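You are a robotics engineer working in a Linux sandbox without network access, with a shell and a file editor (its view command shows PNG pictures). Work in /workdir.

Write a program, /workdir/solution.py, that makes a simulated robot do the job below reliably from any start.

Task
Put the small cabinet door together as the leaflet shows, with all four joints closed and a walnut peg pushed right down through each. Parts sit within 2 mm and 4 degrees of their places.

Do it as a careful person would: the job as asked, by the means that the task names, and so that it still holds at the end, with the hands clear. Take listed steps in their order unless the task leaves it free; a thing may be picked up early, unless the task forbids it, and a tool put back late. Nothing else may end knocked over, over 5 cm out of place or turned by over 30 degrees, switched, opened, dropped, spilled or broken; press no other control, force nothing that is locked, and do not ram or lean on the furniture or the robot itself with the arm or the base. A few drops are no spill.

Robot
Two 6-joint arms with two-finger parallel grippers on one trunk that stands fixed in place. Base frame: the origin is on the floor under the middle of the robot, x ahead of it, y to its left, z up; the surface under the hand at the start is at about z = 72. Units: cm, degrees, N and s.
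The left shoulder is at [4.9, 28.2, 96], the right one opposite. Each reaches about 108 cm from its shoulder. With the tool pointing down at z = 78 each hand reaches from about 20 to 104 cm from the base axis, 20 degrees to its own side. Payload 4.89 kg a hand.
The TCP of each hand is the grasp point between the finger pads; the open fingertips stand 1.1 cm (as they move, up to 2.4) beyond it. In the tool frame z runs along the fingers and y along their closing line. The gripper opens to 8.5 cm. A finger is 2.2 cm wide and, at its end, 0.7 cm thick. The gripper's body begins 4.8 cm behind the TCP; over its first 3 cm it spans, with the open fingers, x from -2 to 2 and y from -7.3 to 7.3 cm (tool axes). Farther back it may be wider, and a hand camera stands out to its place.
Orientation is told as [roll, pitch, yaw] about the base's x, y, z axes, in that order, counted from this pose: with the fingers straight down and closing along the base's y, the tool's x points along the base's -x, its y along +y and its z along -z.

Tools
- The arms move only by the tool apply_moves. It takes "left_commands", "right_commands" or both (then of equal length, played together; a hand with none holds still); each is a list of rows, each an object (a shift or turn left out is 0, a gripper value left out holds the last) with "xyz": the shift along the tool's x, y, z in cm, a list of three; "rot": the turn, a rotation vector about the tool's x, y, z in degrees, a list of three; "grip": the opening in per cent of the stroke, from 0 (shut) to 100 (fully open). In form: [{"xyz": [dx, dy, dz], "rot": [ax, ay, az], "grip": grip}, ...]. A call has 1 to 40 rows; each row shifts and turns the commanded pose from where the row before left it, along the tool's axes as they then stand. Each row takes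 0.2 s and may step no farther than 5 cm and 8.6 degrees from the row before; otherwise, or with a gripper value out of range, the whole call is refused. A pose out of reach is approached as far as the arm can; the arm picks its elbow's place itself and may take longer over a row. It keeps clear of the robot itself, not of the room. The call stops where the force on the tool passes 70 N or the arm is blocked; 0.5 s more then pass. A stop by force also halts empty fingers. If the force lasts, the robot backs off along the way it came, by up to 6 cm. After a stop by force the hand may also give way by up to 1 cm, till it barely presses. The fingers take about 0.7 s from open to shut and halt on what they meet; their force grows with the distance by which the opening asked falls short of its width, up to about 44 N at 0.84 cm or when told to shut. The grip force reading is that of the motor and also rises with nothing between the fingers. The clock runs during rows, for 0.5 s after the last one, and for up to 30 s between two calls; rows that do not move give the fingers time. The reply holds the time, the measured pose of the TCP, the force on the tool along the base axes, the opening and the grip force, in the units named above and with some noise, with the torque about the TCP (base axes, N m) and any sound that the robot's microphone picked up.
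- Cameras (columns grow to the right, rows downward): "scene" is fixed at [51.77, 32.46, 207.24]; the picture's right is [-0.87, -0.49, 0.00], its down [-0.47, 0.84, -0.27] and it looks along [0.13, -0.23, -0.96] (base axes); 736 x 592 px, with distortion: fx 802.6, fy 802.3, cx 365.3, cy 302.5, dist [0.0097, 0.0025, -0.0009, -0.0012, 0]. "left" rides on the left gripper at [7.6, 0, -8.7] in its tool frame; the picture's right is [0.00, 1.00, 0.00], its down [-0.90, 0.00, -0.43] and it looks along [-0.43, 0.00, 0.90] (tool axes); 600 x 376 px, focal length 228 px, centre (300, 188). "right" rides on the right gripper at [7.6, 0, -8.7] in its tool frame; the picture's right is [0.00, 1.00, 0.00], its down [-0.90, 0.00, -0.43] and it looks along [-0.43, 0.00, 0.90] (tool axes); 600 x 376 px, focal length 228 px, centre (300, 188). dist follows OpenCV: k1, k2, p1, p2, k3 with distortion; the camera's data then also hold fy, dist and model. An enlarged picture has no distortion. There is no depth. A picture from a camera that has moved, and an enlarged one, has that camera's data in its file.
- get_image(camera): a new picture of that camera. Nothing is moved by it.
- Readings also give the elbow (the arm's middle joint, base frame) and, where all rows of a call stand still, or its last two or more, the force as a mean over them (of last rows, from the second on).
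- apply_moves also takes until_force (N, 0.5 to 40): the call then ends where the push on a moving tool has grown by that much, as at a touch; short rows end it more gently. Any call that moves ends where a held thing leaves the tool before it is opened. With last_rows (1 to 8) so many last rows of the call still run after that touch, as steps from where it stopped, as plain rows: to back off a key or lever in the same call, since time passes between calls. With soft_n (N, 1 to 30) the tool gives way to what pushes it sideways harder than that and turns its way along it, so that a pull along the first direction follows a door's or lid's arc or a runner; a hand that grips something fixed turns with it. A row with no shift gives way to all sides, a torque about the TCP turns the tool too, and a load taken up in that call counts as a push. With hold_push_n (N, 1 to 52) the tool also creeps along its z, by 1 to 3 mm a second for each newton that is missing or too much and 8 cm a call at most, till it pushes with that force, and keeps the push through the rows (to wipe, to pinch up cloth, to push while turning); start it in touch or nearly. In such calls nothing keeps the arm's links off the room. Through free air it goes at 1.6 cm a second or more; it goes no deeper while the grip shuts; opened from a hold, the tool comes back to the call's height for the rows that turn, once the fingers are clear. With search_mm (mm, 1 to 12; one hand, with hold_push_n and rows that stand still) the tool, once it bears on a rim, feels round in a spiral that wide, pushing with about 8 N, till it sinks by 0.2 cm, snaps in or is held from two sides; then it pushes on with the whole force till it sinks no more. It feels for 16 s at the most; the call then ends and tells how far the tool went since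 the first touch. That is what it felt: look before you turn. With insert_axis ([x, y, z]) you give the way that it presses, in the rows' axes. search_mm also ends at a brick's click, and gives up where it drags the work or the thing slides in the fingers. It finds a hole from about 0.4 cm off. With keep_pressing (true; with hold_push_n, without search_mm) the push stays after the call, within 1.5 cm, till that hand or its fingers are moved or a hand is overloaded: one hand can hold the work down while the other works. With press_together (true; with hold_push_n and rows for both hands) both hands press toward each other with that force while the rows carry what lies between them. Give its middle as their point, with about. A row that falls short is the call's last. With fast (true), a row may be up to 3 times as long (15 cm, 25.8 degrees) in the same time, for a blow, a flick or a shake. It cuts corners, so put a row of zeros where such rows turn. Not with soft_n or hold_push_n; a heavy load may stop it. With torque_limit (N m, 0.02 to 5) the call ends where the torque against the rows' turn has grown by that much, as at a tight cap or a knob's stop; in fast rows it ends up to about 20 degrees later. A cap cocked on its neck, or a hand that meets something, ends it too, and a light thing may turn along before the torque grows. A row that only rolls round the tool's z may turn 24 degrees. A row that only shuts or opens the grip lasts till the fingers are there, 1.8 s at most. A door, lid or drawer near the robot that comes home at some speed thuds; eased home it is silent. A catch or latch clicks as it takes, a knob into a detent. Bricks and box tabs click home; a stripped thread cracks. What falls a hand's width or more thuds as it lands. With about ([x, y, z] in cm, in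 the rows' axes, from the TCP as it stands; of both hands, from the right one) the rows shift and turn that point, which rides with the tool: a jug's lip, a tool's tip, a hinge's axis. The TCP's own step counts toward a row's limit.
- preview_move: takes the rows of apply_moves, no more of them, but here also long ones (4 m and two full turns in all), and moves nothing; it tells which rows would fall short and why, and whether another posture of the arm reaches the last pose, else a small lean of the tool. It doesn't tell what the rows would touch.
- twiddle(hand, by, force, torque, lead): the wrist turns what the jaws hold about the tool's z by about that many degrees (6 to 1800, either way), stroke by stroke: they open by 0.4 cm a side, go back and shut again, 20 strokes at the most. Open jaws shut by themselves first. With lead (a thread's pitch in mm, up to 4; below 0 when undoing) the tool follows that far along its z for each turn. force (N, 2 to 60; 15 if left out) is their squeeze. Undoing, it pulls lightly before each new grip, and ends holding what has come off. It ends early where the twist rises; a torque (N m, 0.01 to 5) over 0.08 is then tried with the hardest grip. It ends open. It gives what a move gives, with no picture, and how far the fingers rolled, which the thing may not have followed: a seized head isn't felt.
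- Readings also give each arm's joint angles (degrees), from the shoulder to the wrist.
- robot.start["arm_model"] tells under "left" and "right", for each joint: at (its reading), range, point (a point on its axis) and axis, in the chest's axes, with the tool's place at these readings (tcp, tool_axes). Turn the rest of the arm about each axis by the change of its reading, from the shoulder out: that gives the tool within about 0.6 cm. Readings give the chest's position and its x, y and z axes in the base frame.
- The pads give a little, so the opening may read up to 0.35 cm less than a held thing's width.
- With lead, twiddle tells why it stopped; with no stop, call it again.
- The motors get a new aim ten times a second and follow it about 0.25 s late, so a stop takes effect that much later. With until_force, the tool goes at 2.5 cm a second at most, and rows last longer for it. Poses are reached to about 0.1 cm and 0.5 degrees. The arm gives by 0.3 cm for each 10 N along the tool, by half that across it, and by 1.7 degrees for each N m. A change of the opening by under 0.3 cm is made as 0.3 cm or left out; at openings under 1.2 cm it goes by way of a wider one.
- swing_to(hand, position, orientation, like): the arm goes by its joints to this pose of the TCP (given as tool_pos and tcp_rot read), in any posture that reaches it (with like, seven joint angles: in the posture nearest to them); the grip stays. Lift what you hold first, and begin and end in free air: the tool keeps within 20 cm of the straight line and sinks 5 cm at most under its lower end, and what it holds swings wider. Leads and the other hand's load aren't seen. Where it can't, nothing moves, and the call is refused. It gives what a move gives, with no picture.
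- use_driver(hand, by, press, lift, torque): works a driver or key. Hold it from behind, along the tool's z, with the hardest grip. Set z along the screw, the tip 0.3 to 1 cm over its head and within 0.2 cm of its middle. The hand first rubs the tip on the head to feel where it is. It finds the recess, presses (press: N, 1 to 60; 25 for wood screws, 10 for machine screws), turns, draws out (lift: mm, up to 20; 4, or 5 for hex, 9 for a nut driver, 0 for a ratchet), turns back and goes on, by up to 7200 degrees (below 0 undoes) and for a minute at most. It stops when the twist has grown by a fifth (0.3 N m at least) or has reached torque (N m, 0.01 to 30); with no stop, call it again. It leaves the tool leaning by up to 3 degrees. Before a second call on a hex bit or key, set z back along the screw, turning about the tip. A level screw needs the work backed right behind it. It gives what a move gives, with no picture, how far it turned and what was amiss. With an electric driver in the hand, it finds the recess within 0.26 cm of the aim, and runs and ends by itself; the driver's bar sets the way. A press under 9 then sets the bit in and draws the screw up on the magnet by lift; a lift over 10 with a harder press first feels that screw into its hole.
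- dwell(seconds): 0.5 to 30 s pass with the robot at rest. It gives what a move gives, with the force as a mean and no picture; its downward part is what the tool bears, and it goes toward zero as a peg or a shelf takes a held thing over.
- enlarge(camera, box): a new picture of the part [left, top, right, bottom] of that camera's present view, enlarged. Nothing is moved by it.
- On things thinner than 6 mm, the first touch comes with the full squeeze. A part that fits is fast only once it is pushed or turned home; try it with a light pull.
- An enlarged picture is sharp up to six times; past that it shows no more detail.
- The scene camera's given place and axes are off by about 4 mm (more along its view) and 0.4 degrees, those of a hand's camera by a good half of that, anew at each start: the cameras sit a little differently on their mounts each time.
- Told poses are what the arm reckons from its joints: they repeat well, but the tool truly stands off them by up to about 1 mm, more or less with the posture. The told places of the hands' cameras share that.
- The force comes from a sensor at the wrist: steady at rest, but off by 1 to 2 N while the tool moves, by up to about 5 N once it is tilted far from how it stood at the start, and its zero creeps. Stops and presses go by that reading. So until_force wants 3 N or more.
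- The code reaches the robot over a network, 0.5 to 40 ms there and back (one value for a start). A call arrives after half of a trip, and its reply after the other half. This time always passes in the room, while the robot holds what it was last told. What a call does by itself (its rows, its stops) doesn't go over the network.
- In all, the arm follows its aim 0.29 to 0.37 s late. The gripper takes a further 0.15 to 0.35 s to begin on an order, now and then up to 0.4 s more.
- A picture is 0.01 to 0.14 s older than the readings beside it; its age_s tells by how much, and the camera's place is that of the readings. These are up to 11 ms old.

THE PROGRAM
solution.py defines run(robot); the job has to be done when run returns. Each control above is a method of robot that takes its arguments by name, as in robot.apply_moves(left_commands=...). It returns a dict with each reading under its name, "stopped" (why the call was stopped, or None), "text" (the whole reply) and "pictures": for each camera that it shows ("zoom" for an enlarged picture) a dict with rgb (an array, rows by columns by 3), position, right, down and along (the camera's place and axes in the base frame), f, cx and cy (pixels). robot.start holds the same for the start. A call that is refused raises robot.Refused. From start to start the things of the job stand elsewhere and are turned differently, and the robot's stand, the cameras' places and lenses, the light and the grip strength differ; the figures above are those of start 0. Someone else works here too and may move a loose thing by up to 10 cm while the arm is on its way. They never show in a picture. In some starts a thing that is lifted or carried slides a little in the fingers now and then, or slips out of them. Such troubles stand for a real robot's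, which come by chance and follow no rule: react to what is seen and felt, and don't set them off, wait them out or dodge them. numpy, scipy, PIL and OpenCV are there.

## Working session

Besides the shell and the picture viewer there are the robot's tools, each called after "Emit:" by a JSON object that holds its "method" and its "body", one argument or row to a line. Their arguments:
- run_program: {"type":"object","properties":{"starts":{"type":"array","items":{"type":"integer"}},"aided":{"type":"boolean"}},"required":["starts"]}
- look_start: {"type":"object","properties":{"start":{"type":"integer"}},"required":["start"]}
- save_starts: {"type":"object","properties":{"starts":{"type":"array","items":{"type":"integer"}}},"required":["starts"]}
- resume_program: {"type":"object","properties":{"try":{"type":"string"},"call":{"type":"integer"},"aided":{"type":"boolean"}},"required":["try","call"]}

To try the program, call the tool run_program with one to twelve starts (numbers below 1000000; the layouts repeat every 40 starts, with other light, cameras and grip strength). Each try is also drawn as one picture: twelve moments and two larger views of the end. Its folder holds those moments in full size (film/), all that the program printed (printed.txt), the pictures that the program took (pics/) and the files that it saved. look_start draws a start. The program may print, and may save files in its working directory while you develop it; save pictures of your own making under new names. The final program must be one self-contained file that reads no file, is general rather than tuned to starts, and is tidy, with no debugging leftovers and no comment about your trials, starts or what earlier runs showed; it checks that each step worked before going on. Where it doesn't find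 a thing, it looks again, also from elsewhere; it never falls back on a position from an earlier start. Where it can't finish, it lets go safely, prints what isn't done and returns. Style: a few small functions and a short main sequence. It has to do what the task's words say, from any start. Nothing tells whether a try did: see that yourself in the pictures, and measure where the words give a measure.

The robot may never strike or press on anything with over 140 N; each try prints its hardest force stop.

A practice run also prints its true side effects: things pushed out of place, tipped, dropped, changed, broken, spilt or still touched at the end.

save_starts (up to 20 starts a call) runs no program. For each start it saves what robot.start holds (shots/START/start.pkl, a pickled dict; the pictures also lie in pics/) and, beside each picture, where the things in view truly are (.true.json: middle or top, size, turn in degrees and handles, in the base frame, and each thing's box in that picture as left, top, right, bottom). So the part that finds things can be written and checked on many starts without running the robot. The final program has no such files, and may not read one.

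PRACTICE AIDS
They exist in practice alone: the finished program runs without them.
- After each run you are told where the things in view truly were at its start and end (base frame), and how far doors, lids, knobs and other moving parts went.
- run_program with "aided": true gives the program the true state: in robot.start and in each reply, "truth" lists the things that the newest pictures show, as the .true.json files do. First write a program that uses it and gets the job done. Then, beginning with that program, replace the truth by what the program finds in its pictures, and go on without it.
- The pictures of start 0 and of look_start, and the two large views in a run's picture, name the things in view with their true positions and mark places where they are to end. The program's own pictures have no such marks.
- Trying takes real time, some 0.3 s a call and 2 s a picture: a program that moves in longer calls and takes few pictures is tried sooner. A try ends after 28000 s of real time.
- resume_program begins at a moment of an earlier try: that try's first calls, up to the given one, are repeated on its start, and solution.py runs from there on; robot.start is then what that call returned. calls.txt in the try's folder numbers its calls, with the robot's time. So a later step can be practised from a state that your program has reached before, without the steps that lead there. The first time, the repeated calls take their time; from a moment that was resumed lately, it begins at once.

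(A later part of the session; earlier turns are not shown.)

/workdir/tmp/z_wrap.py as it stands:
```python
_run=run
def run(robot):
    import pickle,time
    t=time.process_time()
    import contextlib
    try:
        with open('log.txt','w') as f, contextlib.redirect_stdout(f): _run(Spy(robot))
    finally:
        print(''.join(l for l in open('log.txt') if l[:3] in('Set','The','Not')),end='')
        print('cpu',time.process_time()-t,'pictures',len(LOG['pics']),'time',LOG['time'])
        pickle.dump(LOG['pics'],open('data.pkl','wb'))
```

Emit:
{"method": "run_program", "body": {
  "starts": [46,40,43,44,50,51,52,54,56,57,58,59],
  "aided": true
}}

```text
start 46: the program ran to its end; ended at 994 s after 428 calls; force stops 0; side effects: none; picture: runs/035_start46/film.png
truly, at the start (base frame, cm): door stile middle [70.2, 5.9, 72.9], turned -170.0 degrees; door rail middle [86.4, 8.1, 72.9], turned 2.0 degrees; door rail middle [75.5, 33.0, 72.9], turned -167.0 degrees; raised panel middle [95.7, 29.9, 72.9], turned -47.0 degrees; door stile middle [70.7, -18.6, 72.9], turned -95.0 degrees; walnut peg middle [86.6, -13.7, 73.6], turned -69.0 degrees; walnut peg middle [77.6, -24.9, 73.6], turned 164.0 degrees; walnut peg middle [96.5, -15.4, 73.6], turned 2.0 degrees; walnut peg middle [94.6, -29.9, 73.6], turned -179.0 degrees; peg block middle [86.0, -28.0, 72.9], turned -90.0 degrees
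truly, at the end (base frame, cm): door stile middle [88.6, -0.1, 72.9], turned -90.0 degrees; door rail middle [84.6, 9.4, 72.9], turned -90.0 degrees; door rail middle [84.6, -9.8, 72.9], turned 90.0 degrees; raised panel middle [84.7, -0.2, 72.9], turned -90.0 degrees; door stile middle [80.6, -0.2, 72.9], turned 90.0 degrees; walnut peg middle [81.0, -9.8, 73.9], turned -71.0 degrees; walnut peg middle [88.2, -9.7, 73.9], turned 164.0 degrees; walnut peg middle [88.2, 9.4, 73.9], turned 33.0 degrees; walnut peg middle [81.0, 9.4, 73.9], turned -136.0 degrees
Setback: the peg slipped out of the fingers
The door is together and pegged.
cpu 73.862333256 pictures 92 time 993.8

start 40: the program ran to its end; ended at 769 s after 349 calls; force stops 0; side effects: none; picture: runs/035_start40/film.png
truly, at the start (base frame, cm): door stile middle [84.4, 4.4, 72.9], turned -139.0 degrees; door rail middle [101.9, 8.4, 72.9], turned -65.0 degrees; door rail middle [71.9, 4.6, 72.9], turned 121.0 degrees; raised panel middle [88.6, 26.4, 72.9], turned -46.0 degrees; door stile middle [47.0, -1.2, 72.9], turned 28.0 degrees; walnut peg middle [69.9, -7.6, 73.6], turned -68.0 degrees; walnut peg middle [68.1, -2.0, 73.6], turned -141.0 degrees; walnut peg middle [58.8, -7.8, 73.6], turned 1.0 degrees; walnut peg middle [62.3, -3.7, 73.6], turned -121.0 degrees; peg block middle [62.2, -17.0, 72.9], turned -135.0 degrees
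truly, at the end (base frame, cm): door stile middle [84.0, 1.2, 72.9], turned -135.0 degrees; door rail middle [88.0, 10.8, 72.9], turned -135.0 degrees; door rail middle [74.4, -2.7, 72.9], turned 45.0 degrees; raised panel middle [81.3, 4.1, 72.9], turned 45.0 degrees; door stile middle [78.3, 6.9, 72.9], turned 45.0 degrees; walnut peg middle [90.5, 8.2, 73.9], turned -57.0 degrees; walnut peg middle [85.5, 13.3, 73.9], turned -109.0 degrees; walnut peg middle [71.8, -0.2, 73.9], turned 1.0 degrees; walnut peg middle [76.9, -5.3, 73.9], turned -122.0 degrees; peg block middle [62.2, -17.0, 72.9], turned -135.0 degrees
The door is together and pegged.
cpu 46.05069808 pictures 65 time 769.2

start 43: the program ran to its end; ended at 795 s after 359 calls; force stops 0; side effects: none; picture: runs/035_start43/film.png
truly, at the start (base frame, cm): door stile middle [82.9, -0.4, 72.9], turned -89.0 degrees; door rail middle [70.9, 0.6, 72.9], turned 98.0 degrees; door rail middle [71.6, 15.2, 72.9], turned -88.0 degrees; raised panel middle [99.3, 28.7, 72.9], turned 170.0 degrees; door stile middle [68.2, -38.1, 72.9], turned -70.0 degrees; walnut peg middle [73.0, -19.1, 73.6], turned 29.0 degrees; walnut peg middle [88.2, -18.0, 73.6], turned -50.0 degrees; walnut peg middle [86.3, -23.7, 73.6], turned 103.0 degrees; walnut peg middle [89.1, -30.9, 73.6], turned 28.0 degrees; peg block middle [81.0, -28.0, 72.9], turned -90.0 degrees
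truly, at the end (base frame, cm): door stile middle [83.6, -0.3, 72.9], turned -90.0 degrees; door rail middle [79.6, -9.9, 72.9], turned 90.0 degrees; door rail middle [79.6, 9.3, 72.9], turned -90.0 degrees; raised panel middle [79.6, -0.4, 72.9], turned 90.0 degrees; door stile middle [75.6, -0.3, 72.9], turned 90.0 degrees; walnut peg middle [83.2, -9.9, 73.9], turned 29.0 degrees; walnut peg middle [83.2, 9.2, 73.9], turned -19.0 degrees; walnut peg middle [76.0, -9.9, 73.9], turned 103.0 degrees; walnut peg middle [76.0, 9.3, 73.9], turned 57.0 degrees
Setback: the fingers missed the rail
The door is together and pegged.
cpu 59.464704732 pictures 72 time 795.2

start 44: the program ran to its end; ended at 907 s after 406 calls; force stops 0; side effects: none; picture: runs/035_start44/film.png
truly, at the start (base frame, cm): door stile middle [65.4, -6.3, 72.9], turned 57.0 degrees; door rail middle [61.2, 13.8, 72.9], turned -99.0 degrees; door rail middle [60.4, 24.9, 72.9], turned 37.0 degrees; raised panel middle [75.8, 27.1, 72.9], turned -158.0 degrees; door stile middle [63.3, -35.5, 72.9], turned -86.0 degrees; walnut peg middle [83.1, -22.1, 73.6], turned 26.0 degrees; walnut peg middle [93.8, -29.5, 73.6], turned -150.0 degrees; walnut peg middle [68.8, -31.5, 73.6], turned 167.0 degrees; walnut peg middle [81.9, -25.9, 73.6], turned 94.0 degrees; peg block middle [76.0, -28.0, 72.9], turned -90.0 degrees
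truly, at the end (base frame, cm): door stile middle [78.6, -0.1, 72.9], turned -90.0 degrees; door rail middle [74.6, 9.5, 72.9], turned -90.0 degrees; door rail middle [74.6, -9.6, 72.9], turned 90.0 degrees; raised panel middle [74.5, 0.0, 72.9], turned 90.0 degrees; door stile middle [70.6, -0.1, 72.9], turned 90.0 degrees; walnut peg middle [78.2, 9.5, 73.9], turned 55.0 degrees; walnut peg middle [71.0, 9.5, 73.9], turned -87.0 degrees; walnut peg middle [71.0, -9.7, 73.9], turned -163.0 degrees; walnut peg middle [78.2, -9.7, 73.9], turned 95.0 degrees; peg block middle [76.0, -28.0, 72.9], turned -90.0 degrees
Setback: the rail slipped out of the fingers
Setback: the stile slipped out of the fingers
The door is together and pegged.
cpu 71.534960612 pictures 88 time 907.1

start 50: the program ran to its end; ended at 1107 s after 498 calls; force stops 0; side effects: none; picture: runs/035_start50/film.png
truly, at the start (base frame, cm): door stile middle [62.8, 15.5, 72.9], turned 93.0 degrees; door rail middle [78.4, 2.8, 72.9], turned 152.0 degrees; door rail middle [92.5, 1.8, 72.9], turned -11.0 degrees; raised panel middle [80.9, 29.4, 72.9], turned 174.0 degrees; door stile middle [69.4, -15.5, 72.9], turned -148.0 degrees; walnut peg middle [97.2, -26.7, 73.6], turned -120.0 degrees; walnut peg middle [78.5, -31.8, 74.4], turned -77.0 degrees; walnut peg middle [93.5, -27.3, 73.6], turned 122.0 degrees; walnut peg middle [95.5, -36.2, 73.6], turned -86.0 degrees; peg block middle [78.9, -33.7, 72.9], turned -77.0 degrees
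truly, at the end (base frame, cm): door stile middle [75.6, -4.7, 72.9], turned 90.0 degrees; door rail middle [79.6, 4.9, 72.9], turned -90.0 degrees; door rail middle [79.6, -14.3, 72.9], turned 90.0 degrees; raised panel middle [79.6, -4.8, 72.9], turned 90.0 degrees; door stile middle [83.6, -4.7, 72.9], turned -90.0 degrees; walnut peg middle [76.0, -14.3, 73.9], turned -119.0 degrees; walnut peg middle [83.2, -14.4, 73.9], turned -77.0 degrees; walnut peg middle [83.2, 4.9, 73.9], turned -14.0 degrees; walnut peg middle [76.0, 4.9, 73.9], turned -61.0 degrees
Setback: the panel slipped out of the fingers
Setback: the fingers met something on the way to the panel
Setback: the peg slipped out of the fingers
Setback: the peg slipped out of the fingers
The door is together and pegged.
cpu 90.95692912700001 pictures 114 time 1107.0

start 51: the program ran to its end; ended at 1082 s after 481 calls; force stops 0; side effects: none; picture: runs/035_start51/film.png
truly, at the start (base frame, cm): door stile middle [67.0, -0.3, 72.9], turned 61.0 degrees; door rail middle [78.8, -4.6, 72.9], turned -10.0 degrees; door rail middle [63.8, 21.5, 72.9], turned -143.0 degrees; raised panel middle [87.8, 25.1, 72.9], turned 10.0 degrees; door stile middle [69.7, -25.5, 72.9], turned 58.0 degrees; walnut peg middle [92.0, -17.0, 73.6], turned 76.0 degrees; walnut peg middle [92.3, -34.1, 73.6], turned 8.0 degrees; walnut peg middle [91.5, -30.3, 73.6], turned 124.0 degrees; walnut peg middle [93.2, -45.7, 73.6], turned -17.0 degrees; peg block middle [81.0, -33.0, 72.9], turned -90.0 degrees
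truly, at the end (base frame, cm): door stile middle [83.6, -5.2, 72.9], turned -90.0 degrees; door rail middle [79.6, 4.4, 72.9], turned -90.0 degrees; door rail middle [79.6, -14.8, 72.9], turned 90.0 degrees; raised panel middle [79.6, -5.2, 72.9], turned -90.0 degrees; door stile middle [75.6, -5.1, 72.9], turned 90.0 degrees; walnut peg middle [83.2, 4.4, 73.9], turned 105.0 degrees; walnut peg middle [76.0, -14.7, 73.9], turned 9.0 degrees; walnut peg middle [83.2, -14.8, 73.9], turned 125.0 degrees; walnut peg middle [76.0, 4.4, 73.9], turned 13.0 degrees
Setback: the fingers missed the rail
Setback: the rail slipped out of the fingers
Setback: the panel slipped out of the fingers
Setback: the panel slipped out of the fingers
The door is together and pegged.
cpu 101.250215528 pictures 113 time 1082.0

start 52: the program ran to its end; ended at 867 s after 387 calls; force stops 0; side effects: none; picture: runs/035_start52/film.png
truly, at the start (base frame, cm): door stile middle [64.4, 17.5, 72.9], turned -174.0 degrees; door rail middle [84.3, 36.5, 72.9], turned 85.0 degrees; door rail middle [78.9, 29.1, 72.9], turned -134.0 degrees; raised panel middle [102.1, 23.0, 72.9], turned -49.0 degrees; door stile middle [44.5, -7.9, 72.9], turned 66.0 degrees; walnut peg middle [77.8, 13.1, 73.6], turned -110.0 degrees; walnut peg middle [83.9, -5.6, 73.6], turned 72.0 degrees; walnut peg middle [74.8, -5.8, 73.6], turned -39.0 degrees; walnut peg middle [69.5, -13.9, 73.6], turned -162.0 degrees; peg block middle [62.2, -9.9, 72.9], turned -135.0 degrees
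truly, at the end (base frame, cm): door stile middle [83.7, 7.9, 72.9], turned -135.0 degrees; door rail middle [74.1, 4.0, 72.9], turned 45.0 degrees; door rail middle [87.7, 17.6, 72.9], turned -136.0 degrees; raised panel middle [80.9, 10.7, 72.9], turned 45.0 degrees; door stile middle [78.1, 13.6, 72.9], turned 45.0 degrees; walnut peg middle [71.6, 6.6, 73.9], turned -139.0 degrees; walnut peg middle [90.2, 15.0, 73.9], turned 102.0 degrees; walnut peg middle [76.6, 1.4, 73.9], turned -39.0 degrees; walnut peg middle [85.2, 20.2, 73.9], turned -133.0 degrees; peg block middle [62.2, -9.9, 72.9], turned -135.0 degrees
Setback: the fingers met something on the way to the stile
The door is together and pegged.
cpu 74.373970342 pictures 87 time 866.9

start 54: the program ran to its end; ended at 1087 s after 509 calls; force stops 0; side effects: none; picture: runs/035_start54/film.png
truly, at the start (base frame, cm): door stile middle [66.9, 20.9, 72.9], turned 20.0 degrees; door rail middle [91.4, 18.2, 72.9], turned -10.0 degrees; door rail middle [88.2, 43.4, 72.9], turned 166.0 degrees; raised panel middle [72.9, 41.6, 72.9], turned -37.0 degrees; door stile middle [68.6, 2.7, 72.9], turned -21.0 degrees; walnut peg middle [82.4, -6.9, 73.6], turned -114.0 degrees; walnut peg middle [70.3, -23.8, 73.6], turned 167.0 degrees; walnut peg middle [85.7, -28.9, 73.6], turned -143.0 degrees; walnut peg middle [65.1, -32.2, 73.6], turned -89.0 degrees; peg block middle [81.0, -23.0, 72.9], turned -90.0 degrees
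truly, at the end (base frame, cm): door stile middle [75.6, 4.9, 72.9], turned 90.0 degrees; door rail middle [79.6, 14.5, 72.9], turned -90.0 degrees; door rail middle [79.6, -4.7, 72.9], turned 90.0 degrees; raised panel middle [79.7, 4.9, 72.9], turned -90.0 degrees; door stile middle [83.6, 4.9, 72.9], turned -90.0 degrees; walnut peg middle [83.2, 14.5, 73.9], turned -111.0 degrees; walnut peg middle [83.1, -4.7, 73.9], turned -163.0 degrees; walnut peg middle [76.0, -4.6, 73.9], turned -100.0 degrees; walnut peg middle [76.0, 14.5, 73.9], turned -59.0 degrees
Setback: the stile slipped out of the fingers
Setback: the rail is not where it was
Setback: the rail slipped out of the fingers
Setback: the panel slipped out of the fingers
Setback: the stile slipped out of the fingers
The door is together and pegged.
cpu 114.085141959 pictures 124 time 1087.2

start 56: the program ran to its end; ended at 1037 s after 468 calls; force stops 0; side effects: none; picture: runs/035_start56/film.png
truly, at the start (base frame, cm): door stile middle [86.5, 19.0, 72.9], turned -73.0 degrees; door rail middle [66.1, 10.0, 72.9], turned 165.0 degrees; door rail middle [59.9, 31.1, 72.9], turned 22.0 degrees; raised panel middle [61.8, 49.8, 72.9], turned 159.0 degrees; door stile middle [62.3, -19.8, 72.9], turned -92.0 degrees; walnut peg middle [74.0, 0.2, 73.6], turned 85.0 degrees; walnut peg middle [70.5, -7.3, 73.6], turned 161.0 degrees; walnut peg middle [57.1, -8.3, 73.6], turned -13.0 degrees; walnut peg middle [76.6, -29.9, 73.6], turned -154.0 degrees; peg block middle [76.0, -18.0, 72.9], turned -90.0 degrees
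truly, at the end (base frame, cm): door stile middle [78.6, 9.9, 72.9], turned -90.0 degrees; door rail middle [74.6, 0.4, 72.9], turned 90.0 degrees; door rail middle [74.6, 19.5, 72.9], turned -90.0 degrees; raised panel middle [74.7, 9.8, 72.9], turned 90.0 degrees; door stile middle [70.6, 10.0, 72.9], turned 90.0 degrees; walnut peg middle [78.2, 0.4, 73.9], turned 136.0 degrees; walnut peg middle [78.2, 19.5, 73.9], turned -168.0 degrees; walnut peg middle [71.0, 0.4, 73.9], turned -13.0 degrees; walnut peg middle [71.0, 19.6, 73.9], turned -125.0 degrees
Setback: the peg slipped out of the fingers
Setback: the stile slipped out of the fingers
Setback: the rail slipped out of the fingers
Setback: the fingers met something on the way to the stile
The door is together and pegged.
cpu 101.801405554 pictures 111 time 1037.4

start 57: the program ran to its end; ended at 896 s after 401 calls; force stops 0; side effects: none; picture: runs/035_start57/film.png
truly, at the start (base frame, cm): door stile middle [78.9, 20.0, 72.9], turned 50.0 degrees; door rail middle [91.1, 15.9, 72.9], turned -123.0 degrees; door rail middle [71.3, 25.1, 72.9], turned 155.0 degrees; raised panel middle [110.2, 36.8, 72.9], turned 25.0 degrees; door stile middle [53.0, 1.9, 72.9], turned 65.0 degrees; walnut peg middle [80.6, 4.4, 73.6], turned 119.0 degrees; walnut peg middle [85.1, 4.5, 73.6], turned -178.0 degrees; walnut peg middle [77.3, -1.2, 73.6], turned 10.0 degrees; walnut peg middle [75.2, -24.5, 73.6], turned -9.0 degrees; peg block middle [69.3, -9.9, 72.9], turned -135.0 degrees
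truly, at the end (base frame, cm): door stile middle [91.2, 8.3, 72.9], turned -135.0 degrees; door rail middle [95.2, 17.9, 72.9], turned -135.0 degrees; door rail middle [81.6, 4.4, 72.9], turned 45.0 degrees; raised panel middle [88.4, 11.1, 72.9], turned 45.0 degrees; door stile middle [85.5, 14.0, 72.9], turned 45.0 degrees; walnut peg middle [84.1, 1.8, 73.9], turned 119.0 degrees; walnut peg middle [79.0, 6.9, 73.9], turned -175.0 degrees; walnut peg middle [97.7, 15.4, 73.9], turned 44.0 degrees; walnut peg middle [92.6, 20.5, 73.9], turned 19.0 degrees
Setback: the fingers met something on the way to the panel
The door is together and pegged.
cpu 77.612140929 pictures 89 time 896.2

start 58: the program ran to its end; ended at 812 s after 371 calls; force stops 0; side effects: none; picture: runs/035_start58/film.png
truly, at the start (base frame, cm): door stile middle [66.3, 22.0, 72.9], turned -1.0 degrees; door rail middle [92.9, 29.4, 72.9], turned 38.0 degrees; door rail middle [82.9, 14.9, 72.9], turned -152.0 degrees; raised panel middle [103.7, 48.5, 72.9], turned -51.0 degrees; door stile middle [59.2, 8.6, 72.9], turned 128.0 degrees; walnut peg middle [77.3, 9.5, 73.6], turned 173.0 degrees; walnut peg middle [58.8, -4.1, 73.6], turned -5.0 degrees; walnut peg middle [77.1, -12.9, 73.6], turned -173.0 degrees; walnut peg middle [76.5, -22.2, 73.6], turned 49.0 degrees; peg block middle [62.2, -9.9, 72.9], turned -135.0 degrees
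truly, at the end (base frame, cm): door stile middle [83.7, 7.9, 72.9], turned -135.0 degrees; door rail middle [87.7, 17.5, 72.9], turned -135.0 degrees; door rail middle [74.1, 4.0, 72.9], turned 45.0 degrees; raised panel middle [80.9, 10.7, 72.9], turned 45.0 degrees; door stile middle [78.1, 13.6, 72.9], turned 45.0 degrees; walnut peg middle [90.2, 15.0, 73.9], turned 169.0 degrees; walnut peg middle [71.6, 6.6, 73.9], turned -6.0 degrees; walnut peg middle [76.6, 1.4, 73.9], turned -142.0 degrees; walnut peg middle [85.1, 20.1, 73.9], turned 79.0 degrees; peg block middle [62.2, -9.9, 72.9], turned -135.0 degrees
Setback: the rail is not where it was
The door is together and pegged.
cpu 59.658213333 pictures 77 time 811.6

start 59: the program ran to its end; ended at 766 s after 333 calls; force stops 0; side effects: none; picture: runs/035_start59/film.png
truly, at the start (base frame, cm): door stile middle [75.5, 12.5, 72.9], turned 80.0 degrees; door rail middle [62.6, 13.6, 72.9], turned 128.0 degrees; door rail middle [65.6, 31.5, 72.9], turned 10.0 degrees; raised panel middle [82.7, 43.3, 72.9], turned 79.0 degrees; door stile middle [64.2, -10.8, 72.9], turned -96.0 degrees; walnut peg middle [76.8, -11.7, 73.6], turned -148.0 degrees; walnut peg middle [59.1, -15.8, 73.6], turned 131.0 degrees; walnut peg middle [68.5, -29.0, 73.6], turned -53.0 degrees; walnut peg middle [59.1, -18.8, 73.6], turned 166.0 degrees; peg block middle [76.0, -23.0, 72.9], turned -90.0 degrees
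truly, at the end (base frame, cm): door stile middle [78.6, 4.9, 72.9], turned -90.0 degrees; door rail middle [74.6, 14.5, 72.9], turned -90.0 degrees; door rail middle [74.6, -4.7, 72.9], turned 90.0 degrees; raised panel middle [74.6, 4.9, 72.9], turned -90.0 degrees; door stile middle [70.6, 4.9, 72.9], turned 90.0 degrees; walnut peg middle [78.2, 14.4, 73.9], turned -118.0 degrees; walnut peg middle [78.2, -4.7, 73.9], turned 100.0 degrees; walnut peg middle [71.0, 14.5, 73.9], turned -22.0 degrees; walnut peg middle [71.0, -4.7, 73.9], turned -164.0 degrees
The door is together and pegged.
cpu 44.912794928000004 pictures 62 time 766.2
```

```bash
cd /workdir; ls; wc -l src/*.py; cat tmp/strip.py; cat tmp/mk.sh
```

```text
pics
runs
shots
solution.py
src
start0
tmp
   96 src/a_geom.py
   83 src/b_shapes.py
  140 src/c_vision.py
  146 src/d_find.py
  129 src/e_hand.py
  228 src/f_bench.py
  314 src/g_handle.py
  211 src/h_door.py
  116 src/i_pegs.py
   61 src/j_main.py
 1524 total
import glob,re
s=''.join(open(f).read() for f in sorted(glob.glob('/workdir/src/*.py')))
s='\n'.join(l for l in s.split('\n') if not re.search(r'\bnote(_\w+)?\(',l))
def sub(a,b):
    global s
    assert s.count(a)==1,(a,s.count(a));s=s.replace(a,b)
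sub('''    score, x, y, yaw = best_match(plan_view(pictures, "paper", BENCH, []), [(21, 0.6)], yaws,
                                  region(''','''    _, x, y, yaw = best_match(plan_view(pictures, "paper", BENCH, []), [(21, 0.6)], yaws,
                              region(''')
sub('''        picture = Picture(data, correction, placed(self.pose, finger_solids(self.opening)))
        return picture
''','''        return Picture(data, correction, placed(self.pose, finger_solids(self.opening)))
''')
sub('''        self.force = np.array(reply[self.side + "_ft_force"])
''','')
open('/workdir/solution.py','w').write(s.rstrip()+'\n')
#!/bin/bash
cd /workdir; cat src/*.py tmp/z_notes.py "$@" tmp/z_wrap.py > solution.py; python3 -m pyflakes solution.py 2>/dev/null | head; python3 -c "import solution"; rm -rf __pycache__
```

```bash
cd /workdir; python3 tmp/strip.py; python3 tmp/lint.py; awk 'length>120' solution.py; grep -n "note\|LOG\|truth" solution.py; python3 -c "import solution"; rm -rf __pycache__; wc solution.py; sed -n 1,480p solution.py
```

```text
unused top run
shadows in frame x
shadows in wrap angle
shadows in circle angle
shadows in peg_edges angle
shadows in region x
shadows in find_leaflet x
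shadows in find_fixtures x
shadows in find_part x
shadows in ground x
shadows in find_peg x
shadows in lying_peg x
shadows in overview x
shadows in part_grasps length
shadows in free_spots x
shadows in helpful_slides angle
shadows in helpful_slides length
shadows in peg_place hole
shadows in peg_place stile
shadows in misplacement x
shadows in examine x
shadows in sweeps x
shadows in check_fallen_pegs hole
shadows in aim_peg stile
shadows in arm x
undefined in move step
undefined in apparent mount
undefined in apparent part
undefined in misfit apparent
 1490  9245 72126 solution.py
"""Dry-fit the key cabinet door against the bench fence: stile, rails, panel, stile, pegs.

Poses are 4 x 4 matrices in cm. A hand's frame has x away from its camera, y along the
closing line and z up the fingers. The door's frame is that of its first stile: x along
the stile and y toward the fence, so the groove faces -y. A rail's groove faces its +x.
A solid is a box, given as (pose, half sizes).
"""
import collections
import contextlib
import functools
import itertools

import cv2
import numpy as np
from scipy.ndimage import gaussian_filter1d
from scipy.optimize import least_squares
from scipy.spatial.transform import Rotation

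BENCH = 72.0
MIDDLE = BENCH + 0.9
PATIENCE = 10           # setbacks at one stage of the job before it is given up
CORNERS = np.array(list(itertools.product((-1, 1), repeat=3)))


class Setback(Exception):
    """A step did not work out; the hands are freed and the bench is looked over anew."""


# ---------------------------------------------------------------- geometry

def frame(x=0.0, y=0.0, z=0.0, yaw=0.0, pitch=0.0, roll=0.0):
    pose = np.eye(4)
    pose[:3, :3] = Rotation.from_euler("xyz", [roll, pitch, yaw], degrees=True).as_matrix()
    pose[:3, 3] = x, y, z
    return pose


def inverse(pose):
    return np.linalg.inv(pose)


def apply(pose, points):
    return np.asarray(points, float) @ pose[:3, :3].T + pose[:3, 3]


def unit(vectors):
    return vectors / (np.linalg.norm(vectors, axis=-1, keepdims=True) + 1e-12)


def wrap(angle, period=360):
    return (angle + period / 2) % period - period / 2


def yaw_of(pose):
    return np.degrees(np.arctan2(pose[1, 0], pose[0, 0]))


def apart(a, b):
    return np.hypot(*(a[:2, 3] - b[:2, 3]))


def offset(pose, origin):
    """x, y and yaw of the pose as seen from the origin."""
    local = inverse(origin) @ pose
    return np.array([local[0, 3], local[1, 3], yaw_of(local)])


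def placed(pose, solids):
    return [(pose @ local, half) for local, half in solids]


def clearance(first, second):
    """The least gap between two sets of solids, measured along their faces' normals."""
    if not first or not second:
        return np.inf
    (a, half_a), (b, half_b) = (map(np.array, zip(*solids)) for solids in (first, second))
    turn = a[:, None, :3, :3].swapaxes(2, 3) @ b[None, :, :3, :3]
    step = np.einsum("aji,abj->abi", a[:, :3, :3], b[None, :, :3, 3] - a[:, None, :3, 3])
    gap_a = abs(step) - half_a[:, None] - np.einsum("abik,bk->abi", abs(turn), half_b)
    gap_b = abs(np.einsum("abik,abi->abk", turn, step)) - half_b - np.einsum("abik,ai->abk", abs(turn), half_a)
    return np.maximum(gap_a, gap_b).max(2).min()


def hidden(points, eye, solids):
    """Which of the points have one of the solids between themselves and the eye."""
    out = np.zeros(len(points), bool)
    for pose, half in solids:
        to_box = inverse(pose)
        start = apply(to_box, points)
        ray = apply(to_box, eye) - start + 1e-9
        near, far = (0.02 - half - start) / ray, (half - 0.02 - start) / ray
        enter, leave = np.minimum(near, far).max(1), np.maximum(near, far).min(1)
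        out |= (enter < leave) & (leave > 0) & (enter < 1)
    return out


# ---------------------------------------------------------------- shapes
# An edge sample is a row: point, tangent, the normals of its two faces, and a flag
# that is set where the edge shows only as an outline.

def line(a, b, first, second, spacing, outline_only=0):
    a, b = np.array(a, float), np.array(b, float)
    count = max(2, int(np.linalg.norm(b - a) / spacing))
    return [[*(a + (b - a) * (i + 0.5) / count), *unit(b - a), *first, *second, outline_only]
            for i in range(count)]


def box_edges(half, spacing, trim=0.0, top_only=False):
    rows, axes = [], np.eye(3)
    for along, u, v in ((0, 1, 2), (1, 0, 2), (2, 0, 1)):
        for su, sv in itertools.product((-1, 1), repeat=2):
            if (along == 2 and trim) or (top_only and sv < 0):
                continue
            middle = su * half[u] * axes[u] + sv * half[v] * axes[v]
            reach = (half[along] - trim) * axes[along]
            rows += line(middle - reach, middle + reach, su * axes[u], sv * axes[v], spacing)
    return rows


def circle(centre, radius, count, first=(0, 1), second=(0, 1), outline_only=0):
    """The normals of the two faces are given as (outward, upward)."""
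    rows = []
    for angle in np.arange(count) * 2 * np.pi / count:
        out, up = np.array([np.cos(angle), np.sin(angle), 0]), np.array([0, 0, 1.0])
        rows.append([*(centre + radius * out), *np.cross(up, out),
                     *(first[0] * out + first[1] * up), *(second[0] * out + second[1] * up), outline_only])
    return rows


def peg_edges():
    rows = []
    for end in (-1, 1):
        bevel = (0.84, 0.54 * end)
        rows += circle((0, 0, 1.6 * end), 0.315, 24, (0, end), bevel)
        rows += circle((0, 0, 1.35 * end), 0.475, 36, (1, 0), bevel, 1)
    for angle in np.arange(36) * 10.0:
        out, first, second = (frame(yaw=angle + d)[:3, 0] for d in (0, -5, 5))
        rows += line(0.475 * out - (0, 0, 1.3), 0.475 * out + (0, 0, 1.3), first, second, 0.13, 1)
    return rows


class Shape:
    def __init__(self, name, material, halves, edges, centre=np.eye(4)):
        self.name, self.material, self.edges = name, material, np.array(edges, float)
        self.solids = [(centre, np.array(half, float)) for half in halves]
        self.half = np.max(halves, 0)


PEG_RADIUS = 0.475
STILE_HOLES = np.array([(-9.6, -0.4, 0.9), (9.6, -0.4, 0.9)])
BLOCK_HOLES = np.array([(x, 0, 0.9) for x in (-6, -2, 2, 6)])
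STILE = Shape("stile", "cherry", [(11.5, 1.7, 0.9)], box_edges((11.5, 1.7, 0.9), 0.35)
              + [row for hole in STILE_HOLES for row in circle(hole, 0.5, 40)])
RAIL = Shape("rail", "cherry", [(1.9, 2.3, 0.9), (1.2, 4.8, 0.3)],
             box_edges((1.9, 2.3, 0.9), 0.2) + box_edges((1.2, 4.8, 0.3), 0.2, 0.25)
             + circle((0, 3.6, 0.3), 0.5, 24) + circle((0, -3.6, 0.3), 0.5, 24))
PANEL = Shape("panel", "pine", [(8.25, 2.9, 0.19), (6.85, 1.5, 0.9)],
              box_edges((8.25, 2.9, 0.19), 0.25, 0.4) + box_edges((6.85, 1.5, 0.9), 0.6, 0.1, True))
PEG = Shape("peg", "walnut", [(0.45, 0.45, 1.6)], peg_edges())
BLOCK = Shape("peg block", "pine", [(8.25, 2.25, 0.9)], box_edges((8.25, 2.25, 0.9), 0.35)
              + [row for hole in BLOCK_HOLES for row in circle(hole, 0.55, 24)])
FENCE = Shape("fence", "pine", [(13.5, 1.5, 0.6)], box_edges((13.5, 1.5, 0.6), 0.35)
              + [row for x in (-11, 0, 11) for row in circle((x, 0, 0.6), 0.36, 16)])
HOLES = {BLOCK: BLOCK_HOLES, STILE: STILE_HOLES}
UP = (0, 0, 1)
LEAFLET = Shape("leaflet", "paper", [(21, 16.4, 8)], line((-21, 0, 0), (21, 0, 0), UP, UP, 0.5)
                + [row for x in (-21, 21) for row in line((x, 0, 0), (x, 19.3, 26.5), UP, UP, 0.5)],
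                frame(roll=54) @ frame(0, 16.4, -8))


class Thing:
    def __init__(self, shape, pose):
        self.shape, self.pose = shape, pose


def solids_of(things, *leave_out):
    return [solid for thing in things if thing not in leave_out for solid in placed(thing.pose, thing.shape.solids)]


# ---------------------------------------------------------------- pictures and edge fitting

def ramp(value, low, high):
    return np.clip((value - low) / (high - low), 0, 1)


class Picture:
    """A hand camera's picture as log brightness, redness and yellowness against the grey bench."""

    def __init__(self, data, correction, fingers):
        self.eye = apply(correction, data["position"])
        self.axes = np.array([data["right"], data["down"], data["along"]]) @ correction[:3, :3].T
        self.f, self.centre = data["f"], np.array([data["cx"], data["cy"]]) - 0.5
        self.fingers = fingers
        log = np.log(cv2.GaussianBlur(np.asarray(data["rgb"], np.float32), (0, 0), 0.8) + 8)
        colour = np.dstack([log.mean(2), log[..., 0] - log[..., 1], log[..., 1] - log[..., 2]])
        light, red, yellow = np.moveaxis(colour, 2, 0)
        grey = (abs(red) < 0.13) & (abs(yellow - 0.05) < 0.16) & (light > np.log(50))
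        self.colour = colour - (np.median(colour[grey], 0) if grey.any() else np.float32([4.6, 0, 0.05]))
        self.size = np.array(light.shape[::-1])

    def project(self, points):
        local = (points - self.eye) @ self.axes.T
        return self.f * local[..., :2] / np.maximum(local[..., 2:], 0.1) + self.centre

    def shows(self, points, solids=()):
        pixels = self.project(points)
        inside = ((pixels > 3) & (pixels < self.size - 4)).all(-1)
        inside[inside] = ~hidden(points[inside], self.eye, [*self.fingers, *solids])
        return inside

    def uncovered(self, solids):
        """A mask of the pixels that neither the fingers nor the solids cover."""
        mask = np.ones(self.size[::-1], np.float32)
        for pose, half in [*self.fingers, *solids]:
            corners = apply(pose, CORNERS * (half + 0.2))
            if ((corners - self.eye) @ self.axes[2]).min() > 1:
                cv2.fillConvexPoly(mask, cv2.convexHull(np.int32(np.rint(self.project(corners)))), 0)
        return mask

    def at(self, points):
        return sample(self.colour, self.project(np.asarray(points)[None]))[0]


def sample(image, pixels, border=cv2.BORDER_REPLICATE):
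    pixels = np.float32(pixels)
    return cv2.remap(image, pixels[..., 0], pixels[..., 1], cv2.INTER_LINEAR, borderMode=border)


def likeness(colour, material):
    """From 0 to 1, how well the colour suits the material."""
    light, red, yellow = np.moveaxis(colour, -1, 0)
    if material == "cherry":
        return ramp(red, 0.15, 0.27)
    if material == "pine":
        return ramp(yellow + red, 0.10, 0.22) * ramp(-red, -0.28, -0.20) * ramp(light, -0.6, -0.25)
    if material == "walnut":
        return ramp(red, 0.08, 0.2) * ramp(red - 0.7 * yellow, -0.02, 0.06)
    if material == "dark walnut":
        return likeness(colour, "walnut") * ramp(-light, -0.15, 0.15)
    if material == "dark walnut, not cherry":
        return likeness(colour, "dark walnut") * ramp(-red, -0.42, -0.35)
    return ramp(light * ramp(-abs(red) - abs(yellow), -0.25, -0.15), -0.3, 0.7)


REACH_PX = 40
FLAT = np.array([1, 1, 0, 0, 0, 5.0])


def visible_edges(shape, pose, picture, solids):
    """The edge samples that the picture shows, and the direction across each in the picture."""
    point, tangent, first, second = (shape.edges[:, i:i + 3] for i in (0, 3, 6, 9))
    view = apply(inverse(pose), picture.eye) - point
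    first, second = (view * first).sum(1) > 0, (view * second).sum(1) > 0
    keep = np.where(shape.edges[:, 12] > 0, first ^ second, first | second)
    itself = placed(pose, shape.solids) if len(shape.solids) > 1 else []
    keep[keep] = picture.shows(apply(pose, point[keep]), [*solids, *itself])
    along = unit(picture.project(apply(pose, point + 1e-3 * tangent)) - picture.project(apply(pose, point)))
    return point[keep], along[keep, ::-1] * (1, -1)


def edge_profiles(shape, pose, picture, solids):
    """For each visible edge sample: its pixel shift per pose change, and the contrast across it."""
    point, across = visible_edges(shape, pose, picture, solids)
    if not len(point):
        return np.zeros((0, 6)), np.zeros((0, 2 * REACH_PX + 1))
    pixel = picture.project(apply(pose, point))
    moves = [*np.eye(3), *(np.cross(axis, point) * np.pi / 180 for axis in np.eye(3))]
    slopes = [((picture.project(apply(pose, point + 1e-3 * move)) - pixel) * across).sum(1) * 1e3 for move in moves]
    path = pixel[:, None] + across[:, None] * np.arange(-REACH_PX, REACH_PX + 1)[:, None]
    colour = sum(sample(picture.colour, path + across[:, None, ::-1] * (step, -step)) for step in (-1.5, 0, 1.5)) / 3
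    return np.stack(slopes, 1), np.linalg.norm(np.gradient(colour, axis=1) * (1, 2, 1.2), axis=2)


def best_shift(slopes, contrast, spread):
    """The pose change within the spread that lays most samples on edges, by shrinking random search."""
    random, rows = np.random.default_rng(0), np.arange(len(slopes))
    strength, best = contrast / (contrast + 0.05), np.zeros(6)
    typical = np.sqrt(np.mean((slopes * spread) ** 2) * 6)
    for scale in (1, 0.45, 0.2, 0.08):
        blurred = gaussian_filter1d(strength, max(0.5, typical * scale / 4), axis=1)
        tries = best + np.vstack([np.zeros(6), random.normal(size=(600, 6)) * spread * scale])
        index = np.clip(np.rint(tries @ slopes.T).astype(int) + REACH_PX, 0, 2 * REACH_PX)
        score = blurred[rows, index].mean(1) - 0.001 * ((tries / (spread + 1e-9)) ** 2).sum(1)
        best = tries[score.argmax()]
    return best


def nearest_edges(contrast):
    """Subpixel offset and strength of the edge that lies at each sample."""
    rows, near = np.arange(len(contrast)), np.arange(-3, 4)
    peak = (contrast[:, REACH_PX + near] * np.exp(-near ** 2 / 12)).argmax(1) - 3
    left, top, right = (contrast[rows, REACH_PX + peak + i] for i in (-1, 0, 1))
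    shift = peak + np.clip((right - left) / np.maximum(2 * (2 * top - left - right), 1e-6), -1, 1)
    return shift, ramp(top, 0.01, 0.04) * (top >= 0.9 * np.maximum(left, right))


def fit(shape, pose, pictures, spread, solids=()):
    """Lay the shape's edges on the pictures' edges; spread is the doubt in x, y, z and the turns about them.

    Returns the pose and the share of visible samples that have found an edge.
    """
    spread, total = np.array(spread, float), np.zeros(6)
    for stage in range(7):
        slopes, contrast = map(np.concatenate, zip(*(edge_profiles(shape, pose, p, solids) for p in pictures)))
        if len(slopes) < 20:
            return pose, 0.0
        if stage < 2:
            change = best_shift(slopes, contrast, spread * (1, 0.3)[stage])
        else:
            shift, strength = nearest_edges(contrast)
            weight = strength / (1 + (shift / (1.5 if stage < 4 else 0.8)) ** 2) ** 2 / 4
            scaled = slopes * spread
            change = spread * np.linalg.solve(scaled.T @ (scaled * weight[:, None]) + np.eye(6),
                                              scaled.T @ (weight * shift) - total / (spread + 1e-9))
        total += change
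        pose = pose @ frame(*change[:3], *change[:2:-1])
    return pose, float(np.mean(strength * (abs(shift) < 1.3)))


# ---------------------------------------------------------------- finding things

CELL = 0.25
GRID = np.stack(np.meshgrid(np.arange(30, 125, CELL), np.arange(-65, 72, CELL), indexing="ij"), -1)
BESIDE_HOLE = [(-1.3, 0, 0), (-1, 0, 0), (1, 0, 0), (1.3, 0, 0)]


def plan_view(pictures, material, height, solids):
    """The material's likeness over the bench at that height, as all pictures together show it."""
    points = np.float32(np.dstack([GRID, np.full(GRID.shape[:2], height)]))
    total, weights = 0, 1e-6
    for picture in pictures:
        pixels = picture.project(points)
        weight = sample(picture.uncovered(solids), pixels, cv2.BORDER_CONSTANT)
        weight = weight * picture.f ** 2 / ((points - picture.eye) ** 2).sum(2)
        total = total + weight * sample(likeness(picture.colour, material), pixels)
        weights = weights + weight
    return np.float32(total / weights)


def stencil(halves, yaw, front_only):
    """A kernel that gives the mean over an outline of rectangles less the mean over a rim around it."""
    reach = int(np.hypot(*np.max(halves, 0)[:2]) / CELL) + 6
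    local = np.mgrid[-reach:reach + 1, -reach:reach + 1].transpose(1, 2, 0) * CELL @ frame(yaw=yaw)[:2, :2]
    beyond = np.min([(abs(local) - half[:2]).max(2) for half in halves], 0)
    inside = ramp(-beyond, -CELL / 2, CELL / 2)
    rim = ramp(beyond, 0.2, 0.45) * (beyond < 1.1)
    if front_only:
        rim *= local[..., 1] < 0
    return np.float32(inside / inside.sum() - rim / rim.sum())


def best_match(view, halves, yaws, allowed, front_only=False):
    """Score, x, y and yaw of the allowed place where the outline suits the plan view best."""
    matches = []
    for yaw in yaws:
        score = cv2.filter2D(view, -1, stencil(halves, yaw, front_only), borderType=cv2.BORDER_REPLICATE) * allowed
        cell = np.unravel_index(score.argmax(), score.shape)
        matches.append((score[cell], *GRID[cell], yaw))
    return max(matches)


def region(origin, x_range, y_range):
    """The cells within a rectangle that is given in the origin's frame."""
    x, y = np.moveaxis((GRID - origin[:2, 3]) @ origin[:2, :2], 2, 0)
    return (x > x_range[0]) & (x < x_range[1]) & (y > y_range[0]) & (y < y_range[1])


def darkness(pose, spots, around, pictures, solids):
    """How much darker the spots look than the points around each of them; 0 where none is seen."""
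    values = []
    for picture, spot in itertools.product(pictures, spots):
        points = apply(pose, np.vstack([spot, np.add(spot, around)]))
        if picture.shows(points, solids).all():
            light = picture.at(points)[:, 0]
            values.append(np.median(light[1:]) - light[0])
    return np.mean(values) if values else 0.0


def find_leaflet(pictures, fence):
    """The leaflet, by the white margin at its foot."""
    yaws = yaw_of(fence.pose) + np.arange(-30, 31, 2)
    _, x, y, yaw = best_match(plan_view(pictures, "paper", BENCH, []), [(21, 0.6)], yaws,
                              region(fence.pose, (-30, 30), (3, 25)), front_only=True)
    pose, support = fit(LEAFLET, frame(x, y, BENCH, yaw) @ frame(y=-0.6), pictures, (1, 0.4, 0, 0, 0, 1))
    return Thing(LEAFLET, pose) if support > 0.25 else None


def find_fixtures(pictures):
    """The fence and the leaflet, or None. The fence is the strip of pine that has the leaflet behind it."""
    height = BENCH + FENCE.half[2]
    view, allowed = plan_view(pictures, "pine", height, []), np.linalg.norm(GRID, axis=2) < 105
    for _ in range(4):
        score, x, y, yaw = best_match(view, [FENCE.half], range(-180, 0, 3), allowed)
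        fence = Thing(FENCE, fit(FENCE, frame(x, y, height, yaw), pictures, 0.4 * FLAT)[0])
        leaflet = score > 0.4 and find_leaflet(pictures, fence)
        if leaflet:
            return fence, leaflet
        allowed &= ~region(fence.pose, (-25, 25), (-2, 2))
    return None


def find_part(shape, pictures, known, allowed):
    """The best-seen part of that shape apart from the known things; a panel's match may be the peg block."""
    solids = solids_of(known)
    score, x, y, yaw = best_match(plan_view(pictures, shape.material, MIDDLE, solids),
                                  [half for _, half in shape.solids], range(0, 180, 3), allowed)
    pose, _ = fit(shape, frame(x, y, MIDDLE, yaw), pictures, 0.4 * FLAT, solids)
    if shape is PANEL and darkness(frame(x, y, MIDDLE, yaw), BLOCK_HOLES, BESIDE_HOLE, pictures, solids) > 0.2:
        shape = BLOCK
    if shape is STILE:
        pose = max((pose, pose @ frame(yaw=180)),
                   key=lambda p: darkness(p, STILE_HOLES - (0, 0.15, 0), BESIDE_HOLE, pictures, solids))
    pose, support = fit(shape, pose, pictures, 0.3 * FLAT, solids)
    return Thing(shape, pose) if score > 0.55 and support > 0.35 else None


def ground(known):
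    """Cell by cell, the height above the bench of the things' tops, and of a peg's middle in one of their holes."""
    tops, holes = np.zeros((2, *GRID.shape[:2]))
    for thing in known:
        if thing.shape not in (PEG, LEAFLET):
            x, y, _ = thing.shape.solids[0][1]
            tops[region(thing.pose, (-x, x), (-y, y))] = 2 * thing.shape.half[2]
        for x, y, _ in HOLES.get(thing.shape, ()):
            holes[region(thing.pose, (x - 0.4, x + 0.4), (y - 0.4, y + 0.4))] = 2.4 if thing.shape is BLOCK else 1.9
    return tops, holes


def find_peg(pictures, known, allowed):
    """The best-seen peg apart from the known things: standing or lying, on the bench or on them, or in a hole."""
    tops, holes = ground(known)
    matches = []
    for level, material, hiding in ((0, "dark walnut", ("walnut", "cherry", "paper")),
                                    (1.8, "dark walnut, not cherry", ("walnut",))):
        solids = solids_of(thing for thing in known if thing.shape.material in hiding)
        low, middle, high = (plan_view(pictures, material, BENCH + level + h, solids) for h in (0.55, 1.6, 2.7))
        cells = allowed & ((tops > 0) == (level > 0))
        matches += [(*best_match(np.minimum(middle if level else low, high), [(0.3, 0.3)], [0], cells), 0, tops + 1.6),
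                    (*best_match(low * (1 - high), [(1.5, 0.35)], range(0, 180, 12), cells), -90, tops + PEG_RADIUS)]
    matches += [(*best_match(np.minimum(low, middle), [(0.3, 0.3)], [0], holes > 0), 0, holes)]
    found = []
    for score, x, y, yaw, pitch, heights in matches:
        pose = frame(x, y, BENCH + heights[(GRID == (x, y)).all(2)][0], yaw, pitch)
        pose, support = fit(PEG, pose, pictures, 0.15 * peg_freedom(pose), solids_of(known))
        found.append((score * support ** 2, pose))
    score, pose = max(found, key=lambda pair: pair[0])
    return Thing(PEG, pose) if score > 0.16 else None


def upright(pose):
    return abs(pose[2, 2]) > 0.7


def lying_peg(x, y, yaw):
    return frame(x, y, BENCH + PEG_RADIUS, yaw, -90)


def peg_freedom(pose):
    return np.array((1, 1, 0, 0, 0, 0) if upright(pose) else (0, 1, 1, 30, 0, 0))


# ---------------------------------------------------------------- the hands

WIDE = 8.5
RELEASE = 0.6           # how much wider the fingers open to let go
TOOL_AXES = np.array([-1, 1, -1])
CAMERA = np.array([-7.6, 0, 8.7])
CAMERA_AXES = np.array([(0, 1, 0), (0.9026, 0, 0.4305), (0.4305, 0, -0.9026)])


def fingertip(opening):
    """How far the fingertips stand beyond the TCP."""
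    return 2.42 - 5.7 + np.sqrt(5.7 ** 2 - ((opening - 1.2) / 2) ** 2)


def spanned(*spans):
    low, high = np.array(spans, float).T
    pose = np.eye(4)
    pose[:3, 3] = (low + high) / 2
    return pose, abs(high - low) / 2
```

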